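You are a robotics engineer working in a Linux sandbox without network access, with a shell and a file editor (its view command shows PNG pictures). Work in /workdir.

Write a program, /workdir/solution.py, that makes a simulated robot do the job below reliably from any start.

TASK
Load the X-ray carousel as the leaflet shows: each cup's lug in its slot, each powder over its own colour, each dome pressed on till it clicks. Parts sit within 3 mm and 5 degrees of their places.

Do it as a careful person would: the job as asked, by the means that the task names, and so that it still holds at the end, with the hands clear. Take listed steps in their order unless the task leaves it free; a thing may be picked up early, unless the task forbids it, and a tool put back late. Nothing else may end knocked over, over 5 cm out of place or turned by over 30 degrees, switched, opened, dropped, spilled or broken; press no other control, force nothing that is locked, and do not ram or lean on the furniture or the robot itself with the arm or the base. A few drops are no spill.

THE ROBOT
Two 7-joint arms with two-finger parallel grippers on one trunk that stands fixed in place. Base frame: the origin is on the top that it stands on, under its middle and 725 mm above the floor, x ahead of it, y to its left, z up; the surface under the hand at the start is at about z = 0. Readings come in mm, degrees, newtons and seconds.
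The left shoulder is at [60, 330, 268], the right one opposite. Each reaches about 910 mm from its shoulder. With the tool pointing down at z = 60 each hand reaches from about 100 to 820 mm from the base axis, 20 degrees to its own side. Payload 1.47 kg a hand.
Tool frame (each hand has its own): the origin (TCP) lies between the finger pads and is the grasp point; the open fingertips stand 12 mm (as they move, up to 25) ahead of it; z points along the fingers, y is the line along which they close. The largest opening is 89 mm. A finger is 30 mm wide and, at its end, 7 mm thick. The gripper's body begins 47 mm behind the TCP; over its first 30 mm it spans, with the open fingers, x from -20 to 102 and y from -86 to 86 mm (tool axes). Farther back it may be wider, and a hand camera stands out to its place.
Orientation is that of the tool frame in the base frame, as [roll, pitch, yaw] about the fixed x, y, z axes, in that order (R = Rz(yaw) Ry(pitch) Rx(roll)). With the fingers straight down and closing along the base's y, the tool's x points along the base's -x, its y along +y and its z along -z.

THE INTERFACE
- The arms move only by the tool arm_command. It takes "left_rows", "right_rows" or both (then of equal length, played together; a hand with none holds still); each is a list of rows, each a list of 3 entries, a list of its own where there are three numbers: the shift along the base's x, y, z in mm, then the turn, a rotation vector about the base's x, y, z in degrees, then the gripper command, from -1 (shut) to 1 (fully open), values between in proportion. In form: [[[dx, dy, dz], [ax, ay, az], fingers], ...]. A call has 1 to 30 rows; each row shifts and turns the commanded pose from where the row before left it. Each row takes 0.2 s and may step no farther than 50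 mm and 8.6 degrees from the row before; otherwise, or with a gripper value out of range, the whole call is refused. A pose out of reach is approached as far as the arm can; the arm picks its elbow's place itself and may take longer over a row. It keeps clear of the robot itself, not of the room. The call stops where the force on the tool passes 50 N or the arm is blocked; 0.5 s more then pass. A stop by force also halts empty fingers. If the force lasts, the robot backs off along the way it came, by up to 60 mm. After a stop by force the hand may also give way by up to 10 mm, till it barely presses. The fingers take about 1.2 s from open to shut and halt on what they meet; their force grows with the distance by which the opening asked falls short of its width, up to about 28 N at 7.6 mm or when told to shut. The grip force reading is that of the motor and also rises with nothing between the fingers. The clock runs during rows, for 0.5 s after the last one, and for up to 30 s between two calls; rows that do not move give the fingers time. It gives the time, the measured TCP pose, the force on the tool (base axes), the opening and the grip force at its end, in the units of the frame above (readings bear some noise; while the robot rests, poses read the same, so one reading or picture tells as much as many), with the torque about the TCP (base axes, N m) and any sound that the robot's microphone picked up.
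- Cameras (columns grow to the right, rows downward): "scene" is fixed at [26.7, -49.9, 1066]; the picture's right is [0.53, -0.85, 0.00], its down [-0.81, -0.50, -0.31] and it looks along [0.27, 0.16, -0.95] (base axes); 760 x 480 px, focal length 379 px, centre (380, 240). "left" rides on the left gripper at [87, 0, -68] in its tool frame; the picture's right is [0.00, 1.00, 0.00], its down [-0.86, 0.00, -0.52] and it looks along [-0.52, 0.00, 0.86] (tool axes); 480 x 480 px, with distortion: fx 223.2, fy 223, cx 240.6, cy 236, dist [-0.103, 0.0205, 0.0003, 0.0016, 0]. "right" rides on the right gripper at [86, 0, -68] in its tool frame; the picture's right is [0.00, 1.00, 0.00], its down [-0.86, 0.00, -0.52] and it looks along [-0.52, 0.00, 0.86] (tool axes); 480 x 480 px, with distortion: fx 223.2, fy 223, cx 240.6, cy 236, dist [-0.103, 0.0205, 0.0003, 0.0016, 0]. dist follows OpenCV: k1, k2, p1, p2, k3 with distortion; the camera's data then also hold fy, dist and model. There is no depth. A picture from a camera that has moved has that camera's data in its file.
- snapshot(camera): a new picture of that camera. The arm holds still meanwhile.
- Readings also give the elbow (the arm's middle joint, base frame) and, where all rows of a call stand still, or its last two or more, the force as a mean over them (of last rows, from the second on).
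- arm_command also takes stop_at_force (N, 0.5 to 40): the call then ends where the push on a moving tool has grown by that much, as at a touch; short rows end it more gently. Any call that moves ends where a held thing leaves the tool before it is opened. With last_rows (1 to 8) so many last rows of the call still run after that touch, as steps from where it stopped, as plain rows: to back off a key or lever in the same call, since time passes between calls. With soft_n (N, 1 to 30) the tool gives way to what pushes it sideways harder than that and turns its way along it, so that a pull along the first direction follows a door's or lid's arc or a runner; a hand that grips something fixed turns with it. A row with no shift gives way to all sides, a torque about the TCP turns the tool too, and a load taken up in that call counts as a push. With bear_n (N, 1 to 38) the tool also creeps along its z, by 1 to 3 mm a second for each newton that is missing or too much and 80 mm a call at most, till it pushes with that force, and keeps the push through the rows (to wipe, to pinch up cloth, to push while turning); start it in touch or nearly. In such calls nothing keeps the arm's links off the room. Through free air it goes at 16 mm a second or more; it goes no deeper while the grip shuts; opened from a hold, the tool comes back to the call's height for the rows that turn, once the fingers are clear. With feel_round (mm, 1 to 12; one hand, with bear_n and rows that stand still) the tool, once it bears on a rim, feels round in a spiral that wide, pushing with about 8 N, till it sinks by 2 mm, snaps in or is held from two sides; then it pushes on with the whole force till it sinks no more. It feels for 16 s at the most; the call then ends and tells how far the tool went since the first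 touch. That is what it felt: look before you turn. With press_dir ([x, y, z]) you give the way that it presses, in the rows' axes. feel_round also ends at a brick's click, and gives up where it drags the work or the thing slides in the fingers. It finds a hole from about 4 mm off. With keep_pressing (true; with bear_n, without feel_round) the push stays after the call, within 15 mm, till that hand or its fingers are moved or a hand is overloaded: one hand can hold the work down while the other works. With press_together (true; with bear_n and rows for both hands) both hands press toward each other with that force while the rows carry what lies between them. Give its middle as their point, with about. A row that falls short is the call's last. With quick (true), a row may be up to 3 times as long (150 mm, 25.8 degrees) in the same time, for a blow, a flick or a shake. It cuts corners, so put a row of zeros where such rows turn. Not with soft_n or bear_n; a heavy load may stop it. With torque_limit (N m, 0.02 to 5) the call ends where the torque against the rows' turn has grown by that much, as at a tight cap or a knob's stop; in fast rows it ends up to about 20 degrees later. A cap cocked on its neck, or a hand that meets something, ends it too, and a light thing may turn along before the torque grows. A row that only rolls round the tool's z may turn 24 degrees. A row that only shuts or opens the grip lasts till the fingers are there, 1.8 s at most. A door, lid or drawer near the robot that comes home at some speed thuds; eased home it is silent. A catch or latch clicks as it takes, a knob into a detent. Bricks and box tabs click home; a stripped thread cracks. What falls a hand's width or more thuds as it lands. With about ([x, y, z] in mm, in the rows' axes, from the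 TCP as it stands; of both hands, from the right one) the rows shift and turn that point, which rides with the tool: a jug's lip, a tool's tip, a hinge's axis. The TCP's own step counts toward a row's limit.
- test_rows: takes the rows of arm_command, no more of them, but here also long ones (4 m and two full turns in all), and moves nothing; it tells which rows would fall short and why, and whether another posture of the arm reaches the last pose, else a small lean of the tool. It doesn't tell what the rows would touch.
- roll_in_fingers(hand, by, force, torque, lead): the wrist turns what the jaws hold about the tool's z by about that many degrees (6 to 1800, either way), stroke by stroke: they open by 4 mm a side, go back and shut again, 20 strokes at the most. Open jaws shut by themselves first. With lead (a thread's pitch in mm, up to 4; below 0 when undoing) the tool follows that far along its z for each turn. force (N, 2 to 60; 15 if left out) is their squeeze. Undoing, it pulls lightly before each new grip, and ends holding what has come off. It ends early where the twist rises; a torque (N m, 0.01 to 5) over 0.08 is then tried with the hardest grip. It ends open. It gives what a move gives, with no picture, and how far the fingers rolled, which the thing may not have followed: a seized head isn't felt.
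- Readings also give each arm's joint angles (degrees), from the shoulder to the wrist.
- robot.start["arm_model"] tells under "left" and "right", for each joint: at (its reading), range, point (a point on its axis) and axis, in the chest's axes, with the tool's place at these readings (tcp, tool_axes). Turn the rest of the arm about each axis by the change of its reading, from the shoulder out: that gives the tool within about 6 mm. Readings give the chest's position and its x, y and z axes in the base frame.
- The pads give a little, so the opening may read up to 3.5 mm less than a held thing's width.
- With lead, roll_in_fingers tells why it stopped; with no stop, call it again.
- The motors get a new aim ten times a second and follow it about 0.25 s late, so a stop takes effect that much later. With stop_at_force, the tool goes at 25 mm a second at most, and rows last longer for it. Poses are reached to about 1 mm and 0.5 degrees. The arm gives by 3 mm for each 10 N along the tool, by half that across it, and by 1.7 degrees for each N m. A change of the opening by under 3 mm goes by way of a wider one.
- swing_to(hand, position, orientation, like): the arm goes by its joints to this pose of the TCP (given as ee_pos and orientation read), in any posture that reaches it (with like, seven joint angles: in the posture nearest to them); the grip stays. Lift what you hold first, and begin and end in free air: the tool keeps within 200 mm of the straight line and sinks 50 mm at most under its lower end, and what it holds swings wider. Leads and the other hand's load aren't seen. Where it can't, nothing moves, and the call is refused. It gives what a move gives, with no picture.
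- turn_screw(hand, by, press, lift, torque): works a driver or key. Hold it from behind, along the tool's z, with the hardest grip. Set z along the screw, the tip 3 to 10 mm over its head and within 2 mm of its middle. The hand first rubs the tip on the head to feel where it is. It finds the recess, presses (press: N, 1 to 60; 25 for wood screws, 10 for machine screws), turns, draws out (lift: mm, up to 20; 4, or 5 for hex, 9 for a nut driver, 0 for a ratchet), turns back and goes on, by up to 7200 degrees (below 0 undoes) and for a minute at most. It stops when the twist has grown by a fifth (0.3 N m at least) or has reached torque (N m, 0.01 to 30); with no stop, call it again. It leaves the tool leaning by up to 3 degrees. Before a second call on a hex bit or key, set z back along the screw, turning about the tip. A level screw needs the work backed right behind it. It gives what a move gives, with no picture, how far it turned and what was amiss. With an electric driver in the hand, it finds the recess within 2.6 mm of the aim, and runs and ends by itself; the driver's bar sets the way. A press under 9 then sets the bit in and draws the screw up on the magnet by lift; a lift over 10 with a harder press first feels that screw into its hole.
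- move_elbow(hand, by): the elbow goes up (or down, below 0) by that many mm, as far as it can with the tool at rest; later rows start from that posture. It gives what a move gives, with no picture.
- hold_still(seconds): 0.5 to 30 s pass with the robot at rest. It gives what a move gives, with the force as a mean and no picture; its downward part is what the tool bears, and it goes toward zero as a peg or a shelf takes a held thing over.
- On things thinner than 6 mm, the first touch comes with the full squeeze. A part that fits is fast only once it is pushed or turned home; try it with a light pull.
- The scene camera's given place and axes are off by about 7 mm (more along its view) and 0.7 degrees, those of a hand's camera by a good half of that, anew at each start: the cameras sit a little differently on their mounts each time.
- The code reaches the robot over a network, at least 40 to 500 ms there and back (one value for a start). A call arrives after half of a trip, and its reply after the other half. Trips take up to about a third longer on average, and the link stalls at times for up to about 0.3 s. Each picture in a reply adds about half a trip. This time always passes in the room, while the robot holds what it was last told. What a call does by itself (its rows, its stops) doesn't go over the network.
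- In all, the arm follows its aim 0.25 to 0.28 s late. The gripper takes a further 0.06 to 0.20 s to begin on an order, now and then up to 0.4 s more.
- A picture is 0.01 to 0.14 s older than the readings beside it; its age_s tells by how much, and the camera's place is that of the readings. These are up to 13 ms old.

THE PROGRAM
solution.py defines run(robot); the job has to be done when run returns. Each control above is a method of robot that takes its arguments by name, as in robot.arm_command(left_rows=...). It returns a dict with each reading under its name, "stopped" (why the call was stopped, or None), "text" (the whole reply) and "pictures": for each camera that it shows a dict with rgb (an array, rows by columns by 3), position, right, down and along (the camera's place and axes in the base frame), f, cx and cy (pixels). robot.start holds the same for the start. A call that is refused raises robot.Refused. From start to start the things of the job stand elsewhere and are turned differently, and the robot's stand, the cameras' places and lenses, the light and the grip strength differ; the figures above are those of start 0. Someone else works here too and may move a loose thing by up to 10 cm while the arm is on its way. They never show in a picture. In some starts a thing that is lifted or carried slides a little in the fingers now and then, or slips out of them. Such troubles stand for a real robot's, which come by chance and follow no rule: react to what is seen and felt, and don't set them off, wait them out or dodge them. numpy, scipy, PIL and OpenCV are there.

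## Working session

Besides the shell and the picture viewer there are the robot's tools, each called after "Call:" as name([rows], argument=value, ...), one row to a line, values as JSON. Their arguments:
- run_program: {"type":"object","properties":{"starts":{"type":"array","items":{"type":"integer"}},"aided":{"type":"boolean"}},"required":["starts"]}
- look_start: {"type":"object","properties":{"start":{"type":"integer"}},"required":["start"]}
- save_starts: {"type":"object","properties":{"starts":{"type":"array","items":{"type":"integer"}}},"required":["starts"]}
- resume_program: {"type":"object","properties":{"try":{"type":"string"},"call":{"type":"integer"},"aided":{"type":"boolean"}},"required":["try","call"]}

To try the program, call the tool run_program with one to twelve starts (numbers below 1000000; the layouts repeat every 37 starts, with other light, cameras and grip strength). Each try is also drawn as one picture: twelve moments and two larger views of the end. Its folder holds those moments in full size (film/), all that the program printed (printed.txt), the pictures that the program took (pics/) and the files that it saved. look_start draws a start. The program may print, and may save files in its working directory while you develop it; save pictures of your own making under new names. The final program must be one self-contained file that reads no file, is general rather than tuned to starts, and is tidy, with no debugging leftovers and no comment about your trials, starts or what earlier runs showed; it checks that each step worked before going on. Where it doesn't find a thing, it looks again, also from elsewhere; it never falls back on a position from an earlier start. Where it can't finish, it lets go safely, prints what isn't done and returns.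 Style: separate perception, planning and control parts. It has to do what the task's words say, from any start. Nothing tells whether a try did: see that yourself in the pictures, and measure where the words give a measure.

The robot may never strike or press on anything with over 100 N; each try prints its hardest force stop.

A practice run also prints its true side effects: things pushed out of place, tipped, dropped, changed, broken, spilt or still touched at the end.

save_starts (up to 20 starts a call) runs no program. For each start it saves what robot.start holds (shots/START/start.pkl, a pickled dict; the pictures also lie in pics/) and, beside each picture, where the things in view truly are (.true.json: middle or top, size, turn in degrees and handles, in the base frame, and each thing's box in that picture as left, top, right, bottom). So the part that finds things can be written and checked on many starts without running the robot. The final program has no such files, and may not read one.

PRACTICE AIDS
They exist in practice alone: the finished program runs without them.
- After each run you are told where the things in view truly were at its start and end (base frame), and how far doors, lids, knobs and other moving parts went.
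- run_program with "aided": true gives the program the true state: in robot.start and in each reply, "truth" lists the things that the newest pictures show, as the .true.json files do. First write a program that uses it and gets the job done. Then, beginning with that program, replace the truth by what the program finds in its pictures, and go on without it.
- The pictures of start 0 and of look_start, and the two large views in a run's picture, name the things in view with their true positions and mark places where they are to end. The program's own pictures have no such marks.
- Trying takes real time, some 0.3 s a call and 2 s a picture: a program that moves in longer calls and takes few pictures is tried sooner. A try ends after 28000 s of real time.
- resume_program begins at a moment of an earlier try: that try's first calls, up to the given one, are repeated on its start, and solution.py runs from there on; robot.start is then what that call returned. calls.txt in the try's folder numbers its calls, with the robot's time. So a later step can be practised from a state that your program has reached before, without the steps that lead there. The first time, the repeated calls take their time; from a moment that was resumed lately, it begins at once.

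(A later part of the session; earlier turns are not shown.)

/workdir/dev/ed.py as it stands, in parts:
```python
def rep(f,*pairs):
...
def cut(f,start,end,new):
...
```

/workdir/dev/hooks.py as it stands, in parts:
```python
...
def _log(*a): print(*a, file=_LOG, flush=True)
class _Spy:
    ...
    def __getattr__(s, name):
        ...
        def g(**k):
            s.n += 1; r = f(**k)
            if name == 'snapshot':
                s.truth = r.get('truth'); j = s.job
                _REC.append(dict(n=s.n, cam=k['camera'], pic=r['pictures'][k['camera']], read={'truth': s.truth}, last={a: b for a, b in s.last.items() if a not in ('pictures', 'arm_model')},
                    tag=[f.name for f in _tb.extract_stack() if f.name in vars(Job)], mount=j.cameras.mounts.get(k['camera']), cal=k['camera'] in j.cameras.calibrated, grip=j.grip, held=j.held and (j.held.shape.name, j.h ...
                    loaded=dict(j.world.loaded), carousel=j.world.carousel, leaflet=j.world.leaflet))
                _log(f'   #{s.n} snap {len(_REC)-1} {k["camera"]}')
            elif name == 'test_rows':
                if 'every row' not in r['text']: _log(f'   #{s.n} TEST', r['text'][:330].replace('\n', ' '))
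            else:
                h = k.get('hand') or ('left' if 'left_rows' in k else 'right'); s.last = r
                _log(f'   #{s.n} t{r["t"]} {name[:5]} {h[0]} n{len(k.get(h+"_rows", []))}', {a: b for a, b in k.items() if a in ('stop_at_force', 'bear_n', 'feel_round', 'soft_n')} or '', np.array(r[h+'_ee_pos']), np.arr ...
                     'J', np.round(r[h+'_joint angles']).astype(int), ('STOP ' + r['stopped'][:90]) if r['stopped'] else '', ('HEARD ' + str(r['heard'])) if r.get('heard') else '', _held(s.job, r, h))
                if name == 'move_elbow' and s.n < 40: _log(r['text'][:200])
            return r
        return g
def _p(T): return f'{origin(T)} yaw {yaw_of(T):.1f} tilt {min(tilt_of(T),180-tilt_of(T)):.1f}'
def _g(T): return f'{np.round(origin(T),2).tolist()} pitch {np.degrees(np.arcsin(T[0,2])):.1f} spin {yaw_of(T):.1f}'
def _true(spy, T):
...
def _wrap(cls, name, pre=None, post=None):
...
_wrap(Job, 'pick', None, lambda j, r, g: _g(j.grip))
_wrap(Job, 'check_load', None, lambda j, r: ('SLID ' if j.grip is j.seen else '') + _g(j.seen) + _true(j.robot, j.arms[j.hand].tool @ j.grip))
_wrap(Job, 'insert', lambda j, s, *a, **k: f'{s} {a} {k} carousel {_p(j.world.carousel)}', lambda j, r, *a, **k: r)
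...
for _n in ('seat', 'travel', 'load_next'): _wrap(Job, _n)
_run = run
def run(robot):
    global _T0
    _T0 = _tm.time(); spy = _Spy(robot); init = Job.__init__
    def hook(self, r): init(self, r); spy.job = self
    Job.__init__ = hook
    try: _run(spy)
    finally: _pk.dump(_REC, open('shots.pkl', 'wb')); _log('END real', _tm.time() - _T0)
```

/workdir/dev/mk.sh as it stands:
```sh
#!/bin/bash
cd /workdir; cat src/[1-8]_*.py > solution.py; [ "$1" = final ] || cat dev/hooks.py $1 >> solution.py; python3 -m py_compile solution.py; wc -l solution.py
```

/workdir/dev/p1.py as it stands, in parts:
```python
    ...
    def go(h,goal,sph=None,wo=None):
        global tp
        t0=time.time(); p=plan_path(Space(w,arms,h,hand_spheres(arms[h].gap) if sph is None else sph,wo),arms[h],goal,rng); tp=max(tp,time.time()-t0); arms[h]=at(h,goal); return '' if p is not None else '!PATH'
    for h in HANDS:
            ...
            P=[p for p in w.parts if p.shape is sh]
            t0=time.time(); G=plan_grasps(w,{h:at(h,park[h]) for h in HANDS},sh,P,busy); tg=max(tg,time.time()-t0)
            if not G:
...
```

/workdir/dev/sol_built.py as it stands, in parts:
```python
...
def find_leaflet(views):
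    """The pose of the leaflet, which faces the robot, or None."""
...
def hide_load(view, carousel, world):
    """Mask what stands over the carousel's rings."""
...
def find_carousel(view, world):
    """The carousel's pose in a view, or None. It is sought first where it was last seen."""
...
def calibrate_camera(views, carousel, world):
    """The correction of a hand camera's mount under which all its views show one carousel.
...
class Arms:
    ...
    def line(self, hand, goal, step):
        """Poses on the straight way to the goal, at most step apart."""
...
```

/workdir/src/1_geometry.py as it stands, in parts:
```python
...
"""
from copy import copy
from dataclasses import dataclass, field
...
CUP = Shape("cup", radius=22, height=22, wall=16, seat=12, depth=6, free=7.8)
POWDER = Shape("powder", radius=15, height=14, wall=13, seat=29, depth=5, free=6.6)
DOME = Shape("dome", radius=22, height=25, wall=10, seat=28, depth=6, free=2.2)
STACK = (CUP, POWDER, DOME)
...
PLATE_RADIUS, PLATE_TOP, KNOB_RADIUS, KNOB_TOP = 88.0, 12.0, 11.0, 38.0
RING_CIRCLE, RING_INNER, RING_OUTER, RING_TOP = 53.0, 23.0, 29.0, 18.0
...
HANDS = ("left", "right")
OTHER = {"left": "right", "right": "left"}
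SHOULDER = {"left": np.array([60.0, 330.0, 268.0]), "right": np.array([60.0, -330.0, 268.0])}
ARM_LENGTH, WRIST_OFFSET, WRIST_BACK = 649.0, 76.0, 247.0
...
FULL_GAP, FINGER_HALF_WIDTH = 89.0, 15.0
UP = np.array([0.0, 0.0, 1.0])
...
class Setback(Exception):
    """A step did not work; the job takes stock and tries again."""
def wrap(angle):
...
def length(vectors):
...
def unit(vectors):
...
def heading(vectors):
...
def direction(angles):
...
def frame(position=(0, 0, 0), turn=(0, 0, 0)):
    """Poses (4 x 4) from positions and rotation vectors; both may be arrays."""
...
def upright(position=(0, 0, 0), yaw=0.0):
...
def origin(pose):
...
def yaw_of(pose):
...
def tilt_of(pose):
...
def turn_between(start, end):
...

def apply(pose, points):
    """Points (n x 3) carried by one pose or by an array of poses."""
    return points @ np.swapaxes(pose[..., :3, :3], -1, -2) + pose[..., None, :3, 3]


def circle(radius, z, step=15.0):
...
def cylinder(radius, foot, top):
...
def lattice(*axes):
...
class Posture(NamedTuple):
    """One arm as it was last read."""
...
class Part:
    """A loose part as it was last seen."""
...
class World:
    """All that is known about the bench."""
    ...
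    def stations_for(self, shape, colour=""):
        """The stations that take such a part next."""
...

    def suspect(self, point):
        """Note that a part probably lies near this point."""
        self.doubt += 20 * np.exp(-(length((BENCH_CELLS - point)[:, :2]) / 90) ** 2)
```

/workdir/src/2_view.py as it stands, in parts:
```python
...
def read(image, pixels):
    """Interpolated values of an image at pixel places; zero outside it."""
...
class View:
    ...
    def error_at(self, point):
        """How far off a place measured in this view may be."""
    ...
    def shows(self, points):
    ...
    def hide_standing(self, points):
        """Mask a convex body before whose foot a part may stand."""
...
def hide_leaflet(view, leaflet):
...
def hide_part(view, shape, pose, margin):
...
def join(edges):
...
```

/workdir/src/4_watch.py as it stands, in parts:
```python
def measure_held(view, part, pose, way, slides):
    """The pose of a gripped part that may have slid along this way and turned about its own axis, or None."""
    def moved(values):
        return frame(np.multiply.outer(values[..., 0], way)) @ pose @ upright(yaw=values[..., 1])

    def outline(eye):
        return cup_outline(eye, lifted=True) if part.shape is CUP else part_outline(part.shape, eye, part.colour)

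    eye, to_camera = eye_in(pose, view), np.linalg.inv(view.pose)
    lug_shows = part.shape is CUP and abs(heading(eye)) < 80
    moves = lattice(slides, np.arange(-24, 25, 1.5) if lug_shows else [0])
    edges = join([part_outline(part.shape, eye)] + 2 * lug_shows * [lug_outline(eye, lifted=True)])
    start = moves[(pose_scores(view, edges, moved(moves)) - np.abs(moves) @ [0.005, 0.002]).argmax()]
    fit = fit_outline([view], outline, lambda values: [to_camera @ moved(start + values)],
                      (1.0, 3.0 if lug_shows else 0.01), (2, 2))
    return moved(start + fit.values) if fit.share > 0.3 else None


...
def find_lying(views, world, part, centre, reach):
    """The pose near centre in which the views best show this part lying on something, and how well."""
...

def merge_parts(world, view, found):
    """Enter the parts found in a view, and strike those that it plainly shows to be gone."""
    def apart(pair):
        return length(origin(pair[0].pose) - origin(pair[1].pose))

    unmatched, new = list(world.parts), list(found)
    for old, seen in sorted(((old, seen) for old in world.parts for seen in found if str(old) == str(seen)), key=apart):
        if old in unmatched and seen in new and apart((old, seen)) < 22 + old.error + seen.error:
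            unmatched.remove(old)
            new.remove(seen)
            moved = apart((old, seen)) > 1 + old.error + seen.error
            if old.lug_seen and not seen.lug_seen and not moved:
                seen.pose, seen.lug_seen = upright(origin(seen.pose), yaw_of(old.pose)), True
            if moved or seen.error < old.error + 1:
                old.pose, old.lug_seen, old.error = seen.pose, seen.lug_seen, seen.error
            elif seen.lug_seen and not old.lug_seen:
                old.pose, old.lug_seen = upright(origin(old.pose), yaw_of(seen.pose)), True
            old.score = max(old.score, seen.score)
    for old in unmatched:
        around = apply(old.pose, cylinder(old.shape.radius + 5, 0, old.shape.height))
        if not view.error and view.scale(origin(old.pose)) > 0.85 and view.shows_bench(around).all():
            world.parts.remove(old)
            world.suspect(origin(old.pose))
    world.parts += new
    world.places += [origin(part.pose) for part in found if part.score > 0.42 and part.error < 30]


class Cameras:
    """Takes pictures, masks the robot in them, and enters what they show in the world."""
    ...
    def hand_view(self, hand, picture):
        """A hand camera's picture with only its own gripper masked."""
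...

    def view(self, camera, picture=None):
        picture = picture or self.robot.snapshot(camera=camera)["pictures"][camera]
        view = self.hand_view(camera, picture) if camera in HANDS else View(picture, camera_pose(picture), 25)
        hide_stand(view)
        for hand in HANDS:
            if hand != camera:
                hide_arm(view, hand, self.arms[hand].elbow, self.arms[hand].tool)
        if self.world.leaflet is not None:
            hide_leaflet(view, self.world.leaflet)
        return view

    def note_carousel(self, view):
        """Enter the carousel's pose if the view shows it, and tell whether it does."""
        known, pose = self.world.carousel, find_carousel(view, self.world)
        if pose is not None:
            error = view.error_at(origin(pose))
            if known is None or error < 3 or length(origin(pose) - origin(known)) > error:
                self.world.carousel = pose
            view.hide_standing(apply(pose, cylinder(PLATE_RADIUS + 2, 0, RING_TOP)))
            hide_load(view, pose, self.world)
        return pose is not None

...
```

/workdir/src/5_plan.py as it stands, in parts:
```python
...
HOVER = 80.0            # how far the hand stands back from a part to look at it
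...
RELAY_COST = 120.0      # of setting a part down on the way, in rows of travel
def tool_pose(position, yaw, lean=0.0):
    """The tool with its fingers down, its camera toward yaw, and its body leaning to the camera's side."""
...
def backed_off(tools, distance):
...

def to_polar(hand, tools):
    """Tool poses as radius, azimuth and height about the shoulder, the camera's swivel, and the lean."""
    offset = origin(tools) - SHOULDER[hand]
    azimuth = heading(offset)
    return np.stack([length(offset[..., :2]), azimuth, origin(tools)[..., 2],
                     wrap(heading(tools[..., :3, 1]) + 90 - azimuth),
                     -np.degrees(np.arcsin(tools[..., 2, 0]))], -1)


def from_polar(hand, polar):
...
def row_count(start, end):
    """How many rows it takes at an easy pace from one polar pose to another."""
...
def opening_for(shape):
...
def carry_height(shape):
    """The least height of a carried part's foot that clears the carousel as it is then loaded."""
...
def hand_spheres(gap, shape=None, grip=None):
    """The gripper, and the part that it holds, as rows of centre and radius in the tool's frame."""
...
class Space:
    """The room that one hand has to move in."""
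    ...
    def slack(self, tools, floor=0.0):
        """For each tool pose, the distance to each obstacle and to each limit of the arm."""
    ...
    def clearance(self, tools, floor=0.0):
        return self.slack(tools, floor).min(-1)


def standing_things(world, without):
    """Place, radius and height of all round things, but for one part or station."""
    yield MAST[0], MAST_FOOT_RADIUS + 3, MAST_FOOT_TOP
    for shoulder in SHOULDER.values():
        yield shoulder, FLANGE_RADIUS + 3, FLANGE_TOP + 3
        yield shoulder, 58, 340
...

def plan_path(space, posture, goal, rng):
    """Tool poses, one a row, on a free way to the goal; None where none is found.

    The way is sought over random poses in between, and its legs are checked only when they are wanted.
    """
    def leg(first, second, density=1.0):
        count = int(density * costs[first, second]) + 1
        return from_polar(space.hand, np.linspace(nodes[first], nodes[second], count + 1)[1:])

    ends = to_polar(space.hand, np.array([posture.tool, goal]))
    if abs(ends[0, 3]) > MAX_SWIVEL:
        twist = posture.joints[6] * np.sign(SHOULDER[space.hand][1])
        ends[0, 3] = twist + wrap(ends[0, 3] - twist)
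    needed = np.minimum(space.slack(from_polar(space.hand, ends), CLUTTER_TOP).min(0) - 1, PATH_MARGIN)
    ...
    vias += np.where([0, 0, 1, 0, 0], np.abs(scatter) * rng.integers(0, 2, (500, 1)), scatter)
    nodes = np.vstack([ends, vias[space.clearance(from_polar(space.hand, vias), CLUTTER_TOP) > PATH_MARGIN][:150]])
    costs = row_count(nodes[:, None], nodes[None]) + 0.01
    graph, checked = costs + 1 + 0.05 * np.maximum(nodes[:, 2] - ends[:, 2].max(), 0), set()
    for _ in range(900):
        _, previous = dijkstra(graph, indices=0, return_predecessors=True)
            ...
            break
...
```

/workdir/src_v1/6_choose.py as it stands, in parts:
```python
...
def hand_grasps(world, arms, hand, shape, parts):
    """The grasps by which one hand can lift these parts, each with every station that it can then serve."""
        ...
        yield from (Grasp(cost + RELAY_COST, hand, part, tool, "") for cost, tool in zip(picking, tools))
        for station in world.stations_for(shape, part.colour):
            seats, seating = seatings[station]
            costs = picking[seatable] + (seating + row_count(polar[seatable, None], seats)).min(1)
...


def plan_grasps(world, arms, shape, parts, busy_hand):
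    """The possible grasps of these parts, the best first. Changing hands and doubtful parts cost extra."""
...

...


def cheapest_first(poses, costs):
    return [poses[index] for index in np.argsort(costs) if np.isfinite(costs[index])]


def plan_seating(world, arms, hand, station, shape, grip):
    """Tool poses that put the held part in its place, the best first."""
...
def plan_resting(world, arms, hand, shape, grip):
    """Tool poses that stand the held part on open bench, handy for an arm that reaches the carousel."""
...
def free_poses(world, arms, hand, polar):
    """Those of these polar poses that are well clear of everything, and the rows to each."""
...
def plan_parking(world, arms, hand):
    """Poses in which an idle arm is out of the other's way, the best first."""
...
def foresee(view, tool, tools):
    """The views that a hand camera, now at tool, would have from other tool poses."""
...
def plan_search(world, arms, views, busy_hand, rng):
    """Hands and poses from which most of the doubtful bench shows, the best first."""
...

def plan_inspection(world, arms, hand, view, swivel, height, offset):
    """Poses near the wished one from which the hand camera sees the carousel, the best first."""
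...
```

```bash
cd /workdir && cat > src/7_control.py <<'E'
# ======================================================================================
# Control
# ======================================================================================

PRESS_FORCES = (8, 16, 26, 34)


class Arms:
    """The arms' last readings, and the moves that they make."""

    def __init__(self, robot):
        self.robot, self.reading = robot, robot.start
        self.aims = {hand: self[hand].tool for hand in HANDS}       # the poses from which rows count
        self.openings = dict.fromkeys(HANDS, FULL_GAP)
        self.clicked = False

    def __getitem__(self, hand):
        position, angles, elbow, joints, gap = (np.array(self.reading[f"{hand}_{name}"], float) for name in (
            "ee_pos", "orientation", "elbow", "joint angles", "finger_gap"))
        turn = Rotation.from_euler("xyz", angles, degrees=True).as_rotvec(degrees=True)
        return Posture(frame(position, turn), elbow, joints, float(gap))

    def take_reading(self, hand, reading, aim=None):
        """Keep a reply. The joints have some play, so an aim that was about reached is trusted over it."""
        self.reading = reading
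        self.clicked |= any(sound in str(reading.get("heard")) for sound in ("snap", "click"))
        tool = self[hand].tool
        reached = aim is not None and not reading["stopped"] and length(origin(tool) - origin(aim)) < 5
        self.aims[hand] = between(aim, tool, 0.25) if reached else tool

    def rows(self, hand, poses):
        fingers = 2 * self.openings[hand] / FULL_GAP - 1
        return [[(origin(end) - origin(start)).tolist(), turn_between(start, end).tolist(), fingers]
                for start, end in zip([self.aims[hand], *poses], poses)]

    def can_follow(self, hand, poses):
        some = poses[::-(len(poses) // 30 + 1)][::-1]
        try:
            return "fall short" not in self.robot.test_rows(**{f"{hand}_rows": self.rows(hand, some)})["text"]
        except self.robot.Refused:
            return False

    def play(self, hand, poses, **manner):
        """Go through the poses; gives the reason if the arm stops short, else None."""
        for first in range(0, len(poses), 30):
            some = poses[first:first + 30]
            reply = self.robot.arm_command(**{f"{hand}_rows": self.rows(hand, some)}, **manner)
            self.take_reading(hand, reply, None if "bear_n" in manner else some[-1])
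            if reply["stopped"]:
                return reply["stopped"].split(";")[0]
        return None

    def follow(self, hand, poses, **manner):
        """Go through the poses, and make sure of having arrived."""
        stopped = self.play(hand, [*poses, poses[-1], poses[-1]], **manner)
        if stopped or length(origin(self[hand].tool) - origin(poses[-1])) > 5:
            raise Setback(stopped or f"the {hand} hand fell short")

    def go_straight(self, hand, goal, step, **manner):
        self.follow(hand, line(self.aims[hand], goal, step), **manner)

    def set_opening(self, hand, opening):
        if opening != self.openings[hand]:
            self.openings[hand] = opening
            self.play(hand, [self.aims[hand]] * 2)

    def holds_something(self, hand):
        return self.openings[hand] == 0 and self[hand].gap > 3

    def holds(self, hand, shape):
        return self.openings[hand] == 0 and abs(self[hand].gap - 2 * shape.radius) < 3

    def height_over(self, hand, goal):
        return (origin(self[hand].tool) - origin(goal))[2]

    def touch_down(self, hand, goal, slow):
        """Lower the held part until it bears, slowly from this far over the goal on; gives its height then."""
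        entry = raised(goal, slow)
        self.play(hand, [*line(self.aims[hand], entry, 5), *line(entry, raised(goal, -3), 1.3)], stop_at_force=3)
        return self.height_over(hand, goal)

    def bear_down(self, hand, force, rows, **manner):
        self.play(hand, [self.aims[hand]] * rows, bear_n=force, press_dir=[0, 0, -1], **manner)

    def press_home(self, hand):
        """Press ever harder on the held part until it has clicked; tells whether it has."""
        for force in PRESS_FORCES:
            if not self.clicked and self.holds_something(hand):
                self.bear_down(hand, force, 5)
        return self.clicked

    def raise_elbow(self, hand):
        """Bring back an elbow that has strayed to the side; the tool stays where it is."""
        posture = self[hand]
        wrist = origin(backed_off(posture.tool, WRIST_BACK)) - SHOULDER[hand]
        if abs(direction(heading(wrist) + 90) @ (posture.elbow - SHOULDER[hand])) > 50:
            with suppress(self.robot.Refused):
                self.take_reading(hand, self.robot.move_elbow(hand=hand, by=300), self.aims[hand])

    def twisted(self, hand):
        return abs(self[hand].joints[2]) > 95

    def untwist(self, hand):
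        """Bring the arm back to its plain posture, if it can get there. The tool has to be in open air."""
        side = np.sign(SHOULDER[hand][1])
        _, azimuth, _, swivel, _ = to_polar(hand, self[hand].tool)
        plain = [float(angle) for angle in (-side * azimuth, -15, 0, 130, 0, 60, side * swivel)]
        with suppress(self.robot.Refused):
            self.take_reading(hand, self.robot.swing_to(hand=hand, position=self.reading[f"{hand}_ee_pos"],
                                                        orientation=self.reading[f"{hand}_orientation"], like=plain))


E
cat > src/8_job.py <<'E'
# ======================================================================================
# The job
# ======================================================================================

MAX_ROUNDS = 24         # of picking up, for each kind of part
MAX_SEARCHES = 14       # looks in a row that bring no part to light
SEATED = 1.5            # a part that stops within this height of its seat is home
LYING_SCORE = 0.4


class Job:
    """Loads the carousel part by part, checking each step and taking stock after a setback."""

    def __init__(self, robot):
        self.robot, self.world, self.arms = robot, World(), Arms(robot)
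        self.cameras = Cameras(robot, self.arms, self.world)
        self.rng = np.random.default_rng(0)
        self.hand = None                    # the hand at work; the other is parked
        self.parked = set()
        self.held, self.grip = None, None   # the part in that hand, and its pose in the tool's frame
        self.lost = None                    # a part that has to be looked for where it last was

    # ---- Getting about ----

    def travel(self, goals, then=lambda goal: goal):
        """Take the hand to the first goal that has a free way and from which the arm can go on to then(goal)."""
        hand, arms = self.hand, self.arms
        load = (self.held.shape, self.grip) if self.held else ()
        space = Space(self.world, arms, hand, hand_spheres(arms[hand].gap, *load))
        for index in spread_out(len(goals)):
            path = plan_path(space, arms[hand], goals[index], self.rng, laden=bool(load))
            if path is not None and arms.can_follow(hand, [*path, then(goals[index])]):
                self.parked.discard(hand)
                arms.follow(hand, path)
                arms.raise_elbow(hand)
                return index
        raise Setback(f"the {hand} hand has no free way")

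    def lift(self):
        """Draw the hand back along its axis until it, and what it holds, is over all that stands around."""
        hand, tool = self.hand, self.arms.aims[self.hand]
        wanted = carry_height(self.held.shape) - origin(tool @ self.grip)[2] if self.held else 105 - origin(tool)[2]
        if wanted > 2:
            self.arms.go_straight(hand, from_polar(hand, to_polar(hand, backed_off(tool, wanted / -tool[2, 2]))), 20)

    def park(self):
        if self.hand not in self.parked:
            self.travel(plan_parking(self.world, self.arms, self.hand))
            if self.arms.twisted(self.hand) and not self.held:
                self.arms.untwist(self.hand)
            self.parked.add(self.hand)

    def take_turn(self, hand):
        """Give the bench to this hand."""
        self.hand = OTHER[hand]
        self.park()
        self.hand = hand
        if self.arms.twisted(hand):
            self.park()

    # ---- Looking ----

    def look(self, camera=None):
        self.cameras.note(self.cameras.view(camera or self.hand))

    def survey(self):
        """Find the leaflet, which tells how the bench lies, and then all that shows from the start."""
        pictures = self.robot.start["pictures"]
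        for _ in range(3):
            views = [self.cameras.view(camera, pictures.get(camera)) for camera in (*HANDS, "scene")]
            self.world.leaflet, pictures = find_leaflet(views), {}
            if self.world.leaflet is not None:
                for view in views:
                    hide_leaflet(view, self.world.leaflet)
                    self.cameras.note(view)
                return
        raise Setback("the leaflet is not to be seen")

    def search(self):
        """Look once more, from where most of the doubtful bench shows."""
        views = {hand: self.cameras.blank_view(hand) for hand in HANDS}
        options = plan_search(self.world, self.arms, views, self.hand, self.rng)
        if options:
            self.take_turn(options[0][0])
            self.travel([tool for hand, tool in options if hand == self.hand])
            self.look()
        self.look("scene")

    def inspect(self, place):
        """Three views from different sides of the point that place() gives."""
        hand, arms = self.hand, self.arms
        arms.set_opening(hand, FULL_GAP)
        first_side = np.copysign(1, to_polar(hand, arms[hand].tool)[3])
        views = []
        for side, height in zip(first_side * np.array([1, 0, -1]), (130, 90, 110)):
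            self.travel(plan_inspection(self.world, arms, hand, self.cameras.blank_view(hand), place(), side, height))
            views.append(self.cameras.view(hand))
            self.cameras.note(views[-1])
        return views

    def calibrate(self):
        """Find how the hand's camera sits, from three views of the carousel."""
        if self.hand not in self.cameras.calibrated:
            if not self.cameras.calibrate(self.hand, self.inspect(lambda: origin(self.world.carousel))):
                self.look("scene")
                raise Setback("the views of the carousel do not agree")

    def seek_lost(self):
        """Look closely for a lost part that may lie on the carousel or on another part."""
        part, world = self.lost, self.world
        centre = origin(world.carousel)
        if length((origin(part.pose) - centre)[:2]) > 220:
            centre = origin(part.pose) * [1, 1, 0]
        self.calibrate()
        part.pose, score = find_lying(self.inspect(lambda: centre), world, part, centre, 115)
        if score > LYING_SCORE:
            part.lug_seen, part.error = False, 2.0
            world.parts.append(part)
        self.lost = None

    # ---- Picking up ----

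    def wanted(self, shape):
        return [part for part in self.world.parts if part.shape is shape and self.world.stations_for(shape, part.colour)]

    def hover(self, part):
        """Go to stand over the part, ready for the best grasp that the hand can reach; gives that grasp."""
        grasps = plan_grasps(self.world, self.arms, [self.hand], part.shape, [part])
        return grasps[self.travel([backed_off(grasp.tool, HOVER) for grasp in grasps],
                                  lambda goal: backed_off(goal, -HOVER))]

    def reach_for(self, hand, part):
        """Bring the hand over the part and look closely; gives the grasp to take."""
        self.take_turn(hand)
        self.calibrate()
        self.arms.openings[hand] = opening_for(part.shape)
        measured = not part.standing
        for _ in range(5):
            if part not in self.world.parts:
                raise Setback(f"a {part} is not where it was seen")
            grasp = self.hover(part)
            if measured:
                return grasp
            before = part.pose
            self.look()
            lug_wanted = part.shape is CUP and grasp.station and not part.lug_seen
            measured = part.pose is not before and part.error < 2 and not lug_wanted
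        raise Setback(f"a {part} cannot be measured")

    def pick(self, grasp):
        """Grip the part, and measure how it sits in the fingers."""
        hand, part, arms = self.hand, grasp.part, self.arms
        arms.go_straight(hand, backed_off(grasp.tool, 30), 25)
        arms.go_straight(hand, grasp.tool, 5, stop_at_force=6)
        arms.set_opening(hand, 0)
        if not (arms.holds(hand, part.shape) if part.standing else arms.holds_something(hand)):
            raise Setback(f"the {hand} hand did not get hold of the {part}")
        tool = arms[hand].tool
        grip = np.linalg.inv(tool) @ part.pose
        grip[1, 3] = 0
        if part.standing:
            arms.clicked = False
            pose = measure_held(self.cameras.view(hand), part, tool @ grip, unit(tool[:3, 0] * [1, 1, 0]), (-12, 12))
            if pose is None:
                raise Setback(f"what the {hand} hand holds does not look like a {part}")
            grip = np.linalg.inv(tool) @ pose
        self.world.parts.remove(part)
        self.held, self.grip = part, grip

    # ---- Carrying and setting down ----

    def carry(self, plan):
        """Carry the part over the best of the planned places; gives that one."""
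        self.lift()
        tools = plan()
        if not tools:
            raise Setback(f"there is no room to put the {self.held} down")
        height = carry_height(self.held.shape) - origin(tools[0] @ self.grip)[2]
        return tools[self.travel([raised(tool, height) for tool in tools], lambda goal: raised(goal, -height))]

    def check_grip(self, view):
        """Take note if the held part has slid, and mask it in the view; tells whether it still sits well."""
        tool, part = self.arms[self.hand].tool, self.held
        pose = measure_held(view, part, tool @ self.grip, -UP, (-5, 9))
        if pose is not None:
            slid = abs(origin(pose)[2] - origin(tool @ self.grip)[2]) > SEATED
            self.grip = np.linalg.inv(tool) @ (pose if slid else raised(pose, (origin(tool @ self.grip) - origin(pose))[2]))
        hide_part(view, part.shape, tool @ self.grip, 8 if pose is None else 2)
        return pose is not None and self.arms.holds(self.hand, part.shape)

    def let_go(self):
        self.arms.set_opening(self.hand, opening_for(self.held.shape) - 4)
        self.held = None
        self.lift()

    def rest(self):
        """Stand the held part on open bench."""
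        def plan():
            return plan_resting(self.world, self.arms, self.hand, part.shape, self.grip)

        part = self.held
        self.carry(plan)
        view = self.cameras.view(self.hand)
        self.check_grip(view)
        self.cameras.note(view)
        self.arms.touch_down(self.hand, raised(self.carry(plan), -2), slow=12)
        pose = self.arms[self.hand].tool @ self.grip
        part.pose, part.error = upright(origin(pose) * [1, 1, 0], yaw_of(pose)), 5.0
        self.world.parts.append(part)
        self.let_go()

    def seat(self, station):
        """Put the held part in its place at a station, and press it on if it is a dome."""
        part, world = self.held, self.world
        for attempt in range(3):
            self.carry(lambda: plan_seating(world, self.arms, self.hand, station, part.shape, self.grip))
            view, expected = self.cameras.view(self.hand), world.seat(station, part.shape)
            if not self.check_grip(view):
                raise Setback(f"the {part} no longer sits well in the fingers")
            if not self.cameras.note_carousel(view):
                if not self.cameras.note_carousel(self.cameras.view("scene")):
                    raise Setback("the carousel is not where it was")
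            elif length(origin(world.seat(station, part.shape)) - origin(expected)) < 8 and self.insert(station, attempt):
                self.leave(station)
                return
        self.lost = Part(part.shape, world.seat(station, part.shape), part.colour)
        raise Setback(f"the {part} does not go into its place")

    def insert(self, station, attempt):
        """Lower the part into its place, a little to one side or the other if it meets the rim."""
        hand, shape, arms = self.hand, self.held.shape, self.arms
        seat = self.world.seat(station, shape)
        if shape is not CUP:
            seat = upright(origin(seat), yaw_of(arms[hand].tool @ self.grip))
        goal, entry = seat @ np.linalg.inv(self.grip), shape.depth + 3
        for aside in (0, 0.7, -0.7):
            aim = frame(aside * direction(yaw_of(goal) + 90 * attempt)) @ goal
            if aside:
                arms.go_straight(hand, raised(aim, entry), 10)
            height = arms.touch_down(hand, aim, slow=entry)
            if height < SEATED or height > entry or arms.clicked or not arms.holds(hand, shape):
                break
        else:
            if attempt > 0:
                arms.bear_down(hand, 8, 3, feel_round=3)
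        if not arms.holds(hand, shape):
            raise Setback(f"the {self.held} slipped")
        height = arms.height_over(hand, goal)
        return arms.clicked or (-SEATED < height < 3 and arms.press_home(hand)) if shape is DOME else abs(height) < SEATED

    def leave(self, station):
        """Let go of a part that is home, and see that it stays so."""
        part = self.held
        part.pose = self.world.seat(station, part.shape)
        self.let_go()
        view = self.cameras.view(self.hand)
        self.world.loaded[station] += 1
        self.cameras.note(view)

    # ---- The whole ----

    def recover(self):
        """After a setback: set down what is held, or look for it if it fell, and get the hand clear."""
        hand, arms, world = self.hand, self.arms, self.world
        if self.held and arms.holds_something(hand) and not arms.clicked:
            self.rest()
        elif self.held:
            self.held.pose = arms[hand].tool @ self.grip
            self.held, self.lost = None, self.held
            world.suspect(origin(self.lost.pose))
        for part in [part for part in world.parts if not part.standing]:
            world.parts.remove(part)
            self.lost = part
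        if arms.openings[hand] == 0:
            arms.set_opening(hand, max(arms[hand].gap + 10, opening_for(POWDER)))
        self.lift()
        arms.set_opening(hand, FULL_GAP)
        known = list(world.parts)
        self.look()
        if self.lost and any(part not in known and str(part) == str(self.lost) and part.score > 0.6 for part in world.parts):
            self.lost = None
        if self.lost:
            self.seek_lost()

    def load_next(self, shape):
        """Take one part of this kind to its place, or nearer to it; tells whether there was one to take."""
        world = self.world
        for _ in range(MAX_SEARCHES):
            hands = sorted(HANDS, key=lambda hand: hand != self.hand)
            grasps = world.carousel is not None and plan_grasps(world, self.arms, hands, shape, self.wanted(shape))
            if grasps:
                break
            self.search()
        else:
            return False
        part = grasps[0].part
        part.failures += 1
        grasp = self.reach_for(grasps[0].hand, part)
        self.pick(grasp)
        part.failures -= 1
        if station := world.station_capped_by(part):
            self.arms.press_home(self.hand)
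            self.leave(station)
        elif grasp.station:
            self.seat(grasp.station)
        else:
            self.rest()
        return True

    def load_all(self, shape):
        troubled = False
        for _ in range(MAX_ROUNDS):
            try:
                if troubled:
                    self.recover()
                    troubled = False
                if not self.world.stations_for(shape) or not self.load_next(shape):
                    return
            except (Setback, self.robot.Refused) as setback:
                print(f"Setback: {setback}.")
                troubled = True

    def stand_down(self):
        """Set down what is still held, right where it is if need be, and get the hand clear."""
        if self.held and self.arms.holds_something(self.hand):
            with suppress(Setback, self.robot.Refused):
                self.rest()
        with suppress(Setback, self.robot.Refused):
            if self.held:
                tool = self.arms.aims[self.hand]
                self.arms.touch_down(self.hand, raised(tool, -origin(tool @ self.grip)[2]), slow=12)
                self.let_go()
            if self.hand:
                self.park()


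def spread_out(count):
    """A few of the indices below count: the first ones, and then ever fewer."""
    return [index for index in (0, 1, 2, 4, 7, 12, 20, 33, 54, 88) if index < count]


def run(robot):
    job = Job(robot)
    try:
        job.survey()
        for shape in STACK:
            job.load_all(shape)
            if job.world.stations_for(shape):
                raise Setback(f"not every {shape.name} could be put in its place")
    except Setback as setback:
        print(f"Stopping: {setback}.")
    finally:
        job.stand_down()
    undone = [f"the {shape.name} at {station}" for station, count in job.world.loaded.items() for shape in STACK[count:]]
    print(f"Not done: {', '.join(undone)}." if undone else "The carousel is loaded.")
E
cd dev; cat > x.py <<'E'
from ed import *
rep('1_geometry.py','from copy import copy','from contextlib import suppress\nfrom copy import copy',
'''def apply(pose, points):''','''def between(start, end, shares):
    """Poses at these shares of the straight way from one pose to another."""
    shift, turn = origin(end) - origin(start), turn_between(start, end)
    shares = np.asarray(shares)[..., None]
    return frame(origin(start) + shares * shift, shares * turn) @ frame(-origin(start)) @ start


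def raised(pose, height):
    return frame(height * UP) @ pose


def apply(pose, points):''',
'''    def suspect(self, point):''','''    def station_capped_by(self, part):
        """The station, if any, on whose cup a loose dome sits squarely."""
        return next((station for station in self.stations_for(DOME) if part.shape is DOME and tilt_of(part.pose) < 7
                     and length(origin(part.pose) - origin(self.seat(station, DOME))) < 3), None)

    def suspect(self, point):''')
rep('4_watch.py','def measure_held(view, part, pose, way, slides):','def measure_held(view, part, pose, way, limits):','lattice(slides, np','lattice(np.arange(*limits, 0.5), np',
'''    def view(self, camera, picture=None):''','''    def blank_view(self, hand):
        """A view that only serves to tell what the hand's camera can see."""
        return self.hand_view(hand, self.robot.start["pictures"][hand])

    def view(self, camera, picture=None):''')
cut('4_watch.py','    def note_carousel','        merge_parts(world, view','''    def calibrate(self, hand, views):
        """Correct a hand camera's mount by its views of the carousel; tells whether they agree."""
        result = calibrate_camera(views, self.world.carousel, self.world)
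        if result is not None:
            correction, self.world.carousel = result
            self.mounts[hand] = self.mounts[hand] @ correction
            self.calibrated.add(hand)
        return result is not None

    def note_carousel(self, view):
        """Enter the carousel's pose if the view shows it, and tell whether it does."""
        known, pose = self.world.carousel, find_carousel(view, self.world)
        if pose is not None:
            error = view.error_at(origin(pose))
            if known is None or error < 3 or length(origin(pose) - origin(known)) > error:
                self.world.carousel = pose
        return pose is not None

    def note(self, view):
        """Enter all that a view shows of the bench."""
        world, view = self.world, copy(view)
        self.note_carousel(view)
        if world.carousel is not None:
            view.hide_standing(apply(world.carousel, cylinder(PLATE_RADIUS + 1, 0, PLATE_TOP)))
            hide_load(view, world.carousel, world)
''')
rep('5_plan.py','''def to_polar(hand, tools):''','''def line(start, goal, step):
    """Tool poses, one a row and at most step apart, on the straight way to the goal."""
    count = int(max(length(origin(goal) - origin(start)) / step, length(turn_between(start, goal)) / 6)) + 1
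    return between(start, goal, np.linspace(0, 1, count + 1)[1:])


def to_polar(hand, tools):''','''        return self.slack(tools, floor).min(-1)
''','''        return self.slack(tools, floor).min(-1)

    def over_things(self, polar):
        """Whether a part carried at these polar poses hangs over something."""
        places = SHOULDER[self.hand] + polar[..., :1] * direction(polar[..., 1])
        return np.any([np.hypot(places[..., 0] - x, places[..., 1] - y) < radius + CUP.radius + 8
                       for x, y, radius, _ in self.posts], 0)
''','''def plan_path(space, posture, goal, rng):''','''def plan_path(space, posture, goal, rng, laden=False):''',
'''only when they are wanted.
''','''only when they are wanted.
    A laden hand goes round other things, rather than over them, where the way is not much longer.
''',
'''    nodes = np.vstack([ends, vias[''','''    around = np.vstack([to_polar(space.hand, frame(circle(80, 0, 30.0)) @ end) for end in (posture.tool, goal)])
    around[:, 3] = np.repeat(ends[:, 3], 12) + wrap(around[:, 3] - np.repeat(ends[:, 3], 12))
    vias = np.vstack([around, vias])
    nodes = np.vstack([ends, vias[''',
'''    for _ in range(900):''','''    if laden:
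        graph += 3 * costs * space.over_things(np.linspace(nodes[:, None], nodes[None], 25)[1::2]).mean(0)
    for _ in range(900):''')
rep('6_choose.py','''        for station in world.stations_for(shape, part.colour):
            seats''','''        for station in world.stations_for(shape, part.colour) if part.standing else ():
            seats''')
cut('6_choose.py','def plan_grasps','def cheapest_first','''def plan_grasps(world, arms, hands, shape, parts):
    """The possible grasps of these parts, the best first.

    A part that lies on something goes before all others. Doubtful parts, and any hand but the first, cost extra.
    """
    def rank(grasp):
        return grasp.cost + 30 * (grasp.hand != hands[0]) + 150 * max(0.45 - grasp.part.score, 0) \\
            + 60 * grasp.part.failures + 2 * RELAY_COST * grasp.part.standing

    grasps = [grasp for hand in hands for grasp in hand_grasps(world, left_alone(world, arms, hand), hand, shape, parts)]
    return sorted((grasp for grasp in grasps if np.isfinite(grasp.cost)), key=rank)


def left_alone(world, arms, hand):
    """Both arms' postures as they will be when the other one is parked."""
    other = OTHER[hand]
    tool = next(iter(plan_parking(world, arms, other)), arms[other].tool)
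    return {hand: arms[hand], other: arms[other]._replace(tool=tool, elbow=SHOULDER[other] + 290 * UP)}


''')
cut('6_choose.py','def plan_inspection',None,'''def plan_inspection(world, arms, hand, view, centre, side, height):
    """Poses from which the hand camera, swivelled to one side or none, sees all round a point; the best first."""
    swivel = 115 * side
    outward = direction(heading(centre - SHOULDER[hand]) + swivel)
    wished = to_polar(hand, tool_pose(centre + 30 * outward + height * UP, 0))
    wished[3] = swivel
    polar = wished + lattice([-160, -120, -80, -40, 0, 40, 80], [-8, 0, 8], [0, 40], np.arange(-60, 61, 20), [0])
    tools, _ = free_poses(world, arms, hand, polar)
    around = centre + circle(RING_CIRCLE + 15, RING_TOP)
    shown = np.array([seen.shows(around).mean() for seen in foresee(view, arms[hand].tool, tools)])
    return cheapest_first(tools, row_count(wished, to_polar(hand, tools)) + 40 * np.maximum(0.8 - shown, 0))


''')
E
python3 x.py
sed -i 's/plan_grasps(w,{h:at(h,park\[h\]) for h in HANDS},sh,P,busy)/plan_grasps(w,arms,[busy,OTHER[busy]],sh,P)/; s/arms\[h\],goal,rng);/arms[h],goal,rng,sph is not None);/' p1.py
(python3 p1.py 0 18 > a.txt &  python3 p1.py 18 37 > b.txt; wait; cat a.txt b.txt)
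```

```text
0 60 -20 l l l6 l l l l l l l l 0.2 1.4
1 60 -20 l l l l[c[64,221]24] l l l l l l l l r 0.2 1.5
2 20 -60 l l r-6 r-24 r r6 r r24 r r r l 0.2 1.3
3 40 -50 l l l l-24 r r r r[p[118,-400]30] r r l l l12 0.3 1.4
4 -10 -60 l l r-12 r r r r r r r r 0.3 1.1
5 60 -10 l l l l18 l l l l l l l l 0.2 1.6
6 60 -10 l l l l l l6 l24 l24 l l l l6 0.2 1.4
7 -10 -60 l l l l-18 r r r r r r r 0.2 1.3
8 20 -60 l l l l[c[102,62]6] l l l-6 r r6 r r r r 0.7 1.4
9 -10 -60 l l l l18 l r r r r r r r-12 2.0 1.1
10 60 -20 l l l l[c[135,426]24] l l l l l l l l l 0.1 1.4
11 60 -20 l l l-6 l24 l l l l l l r r18 0.4 1.1
12 -10 -60 l l r r r r r r r r6 r r6 0.2 1.2
13 60 0 l l l l l l l l l l l l 0.2 1.3
14 60 -20 l l l r r r r r r l l l12 0.3 1.5
15 60 -20 l l l l l l l l l l l l6 0.1 1.4
16 60 20 l l l l24 l l l12 l l l 0.1 1.0
17 60 -20 l l l l[c[194,342]18] l l l l l-18 l l r r18 0.7 1.5
18 60 10 l l l l[c[817,337]-18] l l l l-6 l6 l l r l-12 0.2 1.5
19 60 -20 l l l l l l l r r r l 0.2 1.6
20 50 -40 l l l l[c[511,345]-0] l-12 l l l l12 l l l r 0.2 1.4
21 50 -40 l l l-6 l l l l l-6 l l l l 0.3 1.5
22 60 10 l l l l l l6 r r r r6 l l-18 0.2 1.5
23 40 -50 l l l12 l[c[121,30]6] l l l r-6 r6 r r r l 0.2 1.5
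24 60 -10 l l l l-24 l l l l6 l l l l12 0.7 1.5
25 60 -10 l l l l l l l l l l18 l24 0.2 1.5
26 10 -60 l l l l-12 r r r12 r12 r r r12 r12 2.8 1.3
27 0 -60 l l-6 l-6 r r r12 r24 r r r r12 0.1 1.1
28 50 -40!PATH l l6 l l l l l r r r r l 1.8 1.4
29 60 -10 l l l l-12 l l r r18 r r l l 0.5 1.2
30 60 10 l l l6 l24 l l6 l6 l l l6 l12 0.9 1.2
31 10 -60 l l l l18 l l r r r r r r18 0.2 1.4
32 60 10 l l l l-6 l l l12 l24 l l l l24 0.6 1.4
33 60 -30 l l l l l l l l l l l6 l6 0.2 1.5
34 60 -10 l l l l12 l l l l12 l l r l18 0.1 1.4
35 30 -60 l l l l l l r r18 r r r6 l 0.6 1.4
36 60 -30 l l l-18!PATH l l r6 r18 r r l l 4.1 1.5
```

```bash
cd /workdir/dev && python3 - <<'E'
p='/workdir/dev/hooks.py'; s=open(p).read()
i=s.index("_wrap(Job, 'check_load'"); j=s.index("_run = run")
s=s[:i]+'''_wrap(Job, 'check_grip', None, lambda j, r, v: f'{r} ' + _g(j.grip) + _true(j.robot, j.arms[j.hand].tool @ j.grip))
_wrap(Job, 'insert', lambda j, s, *a, **k: f'{s} {a} carousel {_p(j.world.carousel)}', lambda j, r, *a, **k: r)
_wrap(Arms, 'touch_down', None, lambda a, r, h, g, **k: f'off {origin(a[h].tool)-origin(g)}')
for _n in ('recover', 'rest', 'seek_lost', 'leave'): _wrap(Job, _n, lambda j, *a: j.hand)
for _n in ('seat', 'travel', 'load_next'): _wrap(Job, _n)
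_fl = find_lying
def find_lying(views, world, part, centre, reach):
    P, sc = _fl(views, world, part, centre, reach)
    _REC[-1]['lying'] = (part.shape.name, part.colour, centre, reach, [(p.shape.name, p.pose, p.colour) for p in world.parts], world.carousel)
    if P is not None: _log('LYING', len(views), part, _p(P), f'score {sc:.2f}', _true(_SPY, P))
    return P, sc
'''+s[j:]
s=s.replace("global _T0\n    _T0 = _tm.time(); spy = _Spy(robot)","global _T0, _SPY\n    _T0 = _tm.time(); _SPY = spy = _Spy(robot)").replace("                if name == 'move_elbow' and s.n < 40: _log(r['text'][:200])\n","")
open(p,'w').write(s)
E
cat > drop.py <<'E'
_follow = Arms.follow; _DR = {}
def _dfollow(self, hand, poses, **k):
    j = _SPY.job; st = [f.name for f in _tb.extract_stack()]
    rng = _DR.setdefault('rng', np.random.default_rng(int(abs(_SPY.start['left_ee_pos'][0]) * 10)))
    key = sum(j.world.loaded.values())
    if j.held and 'seat' in st and st[-2] == 'travel' and key not in _DR:
        _DR[key] = 1
        if rng.random() < 0.6:
            n = int(rng.integers(0, 7)); poses = list(poses)
            if n == 0: poses += [frame([*rng.normal(0, 1.8, 2), -10]) @ poses[-1] @ upright(yaw=rng.normal(0, 2.5))] * 3
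            poses = (poses + [poses[-1]] * 2)[-29:] if len(poses) < 28 else None
            rows = self.rows(hand, poses)
            for row in rows[-max(n, 1):]: row[2] = 2 * (2 * j.held.shape.radius + 6) / FULL_GAP - 1
            _log('INJECT', n)
            self.take_reading(hand, self.robot.arm_command(**{hand + '_rows': rows}), poses[-1])
            self.play(hand, [poses[-1]] * 2)
            raise Setback('injected drop')
    return _follow(self, hand, poses, **k)
Arms.follow = lambda self, hand, poses, **k: (_dfollow if len(poses) < 24 else _follow)(self, hand, poses, **k)
E
sed -i "s/st\[-2\] == 'travel'/st[-3] == 'travel'/" drop.py; ./mk.sh dev/drop.py
```

```text
1943 solution.py
```

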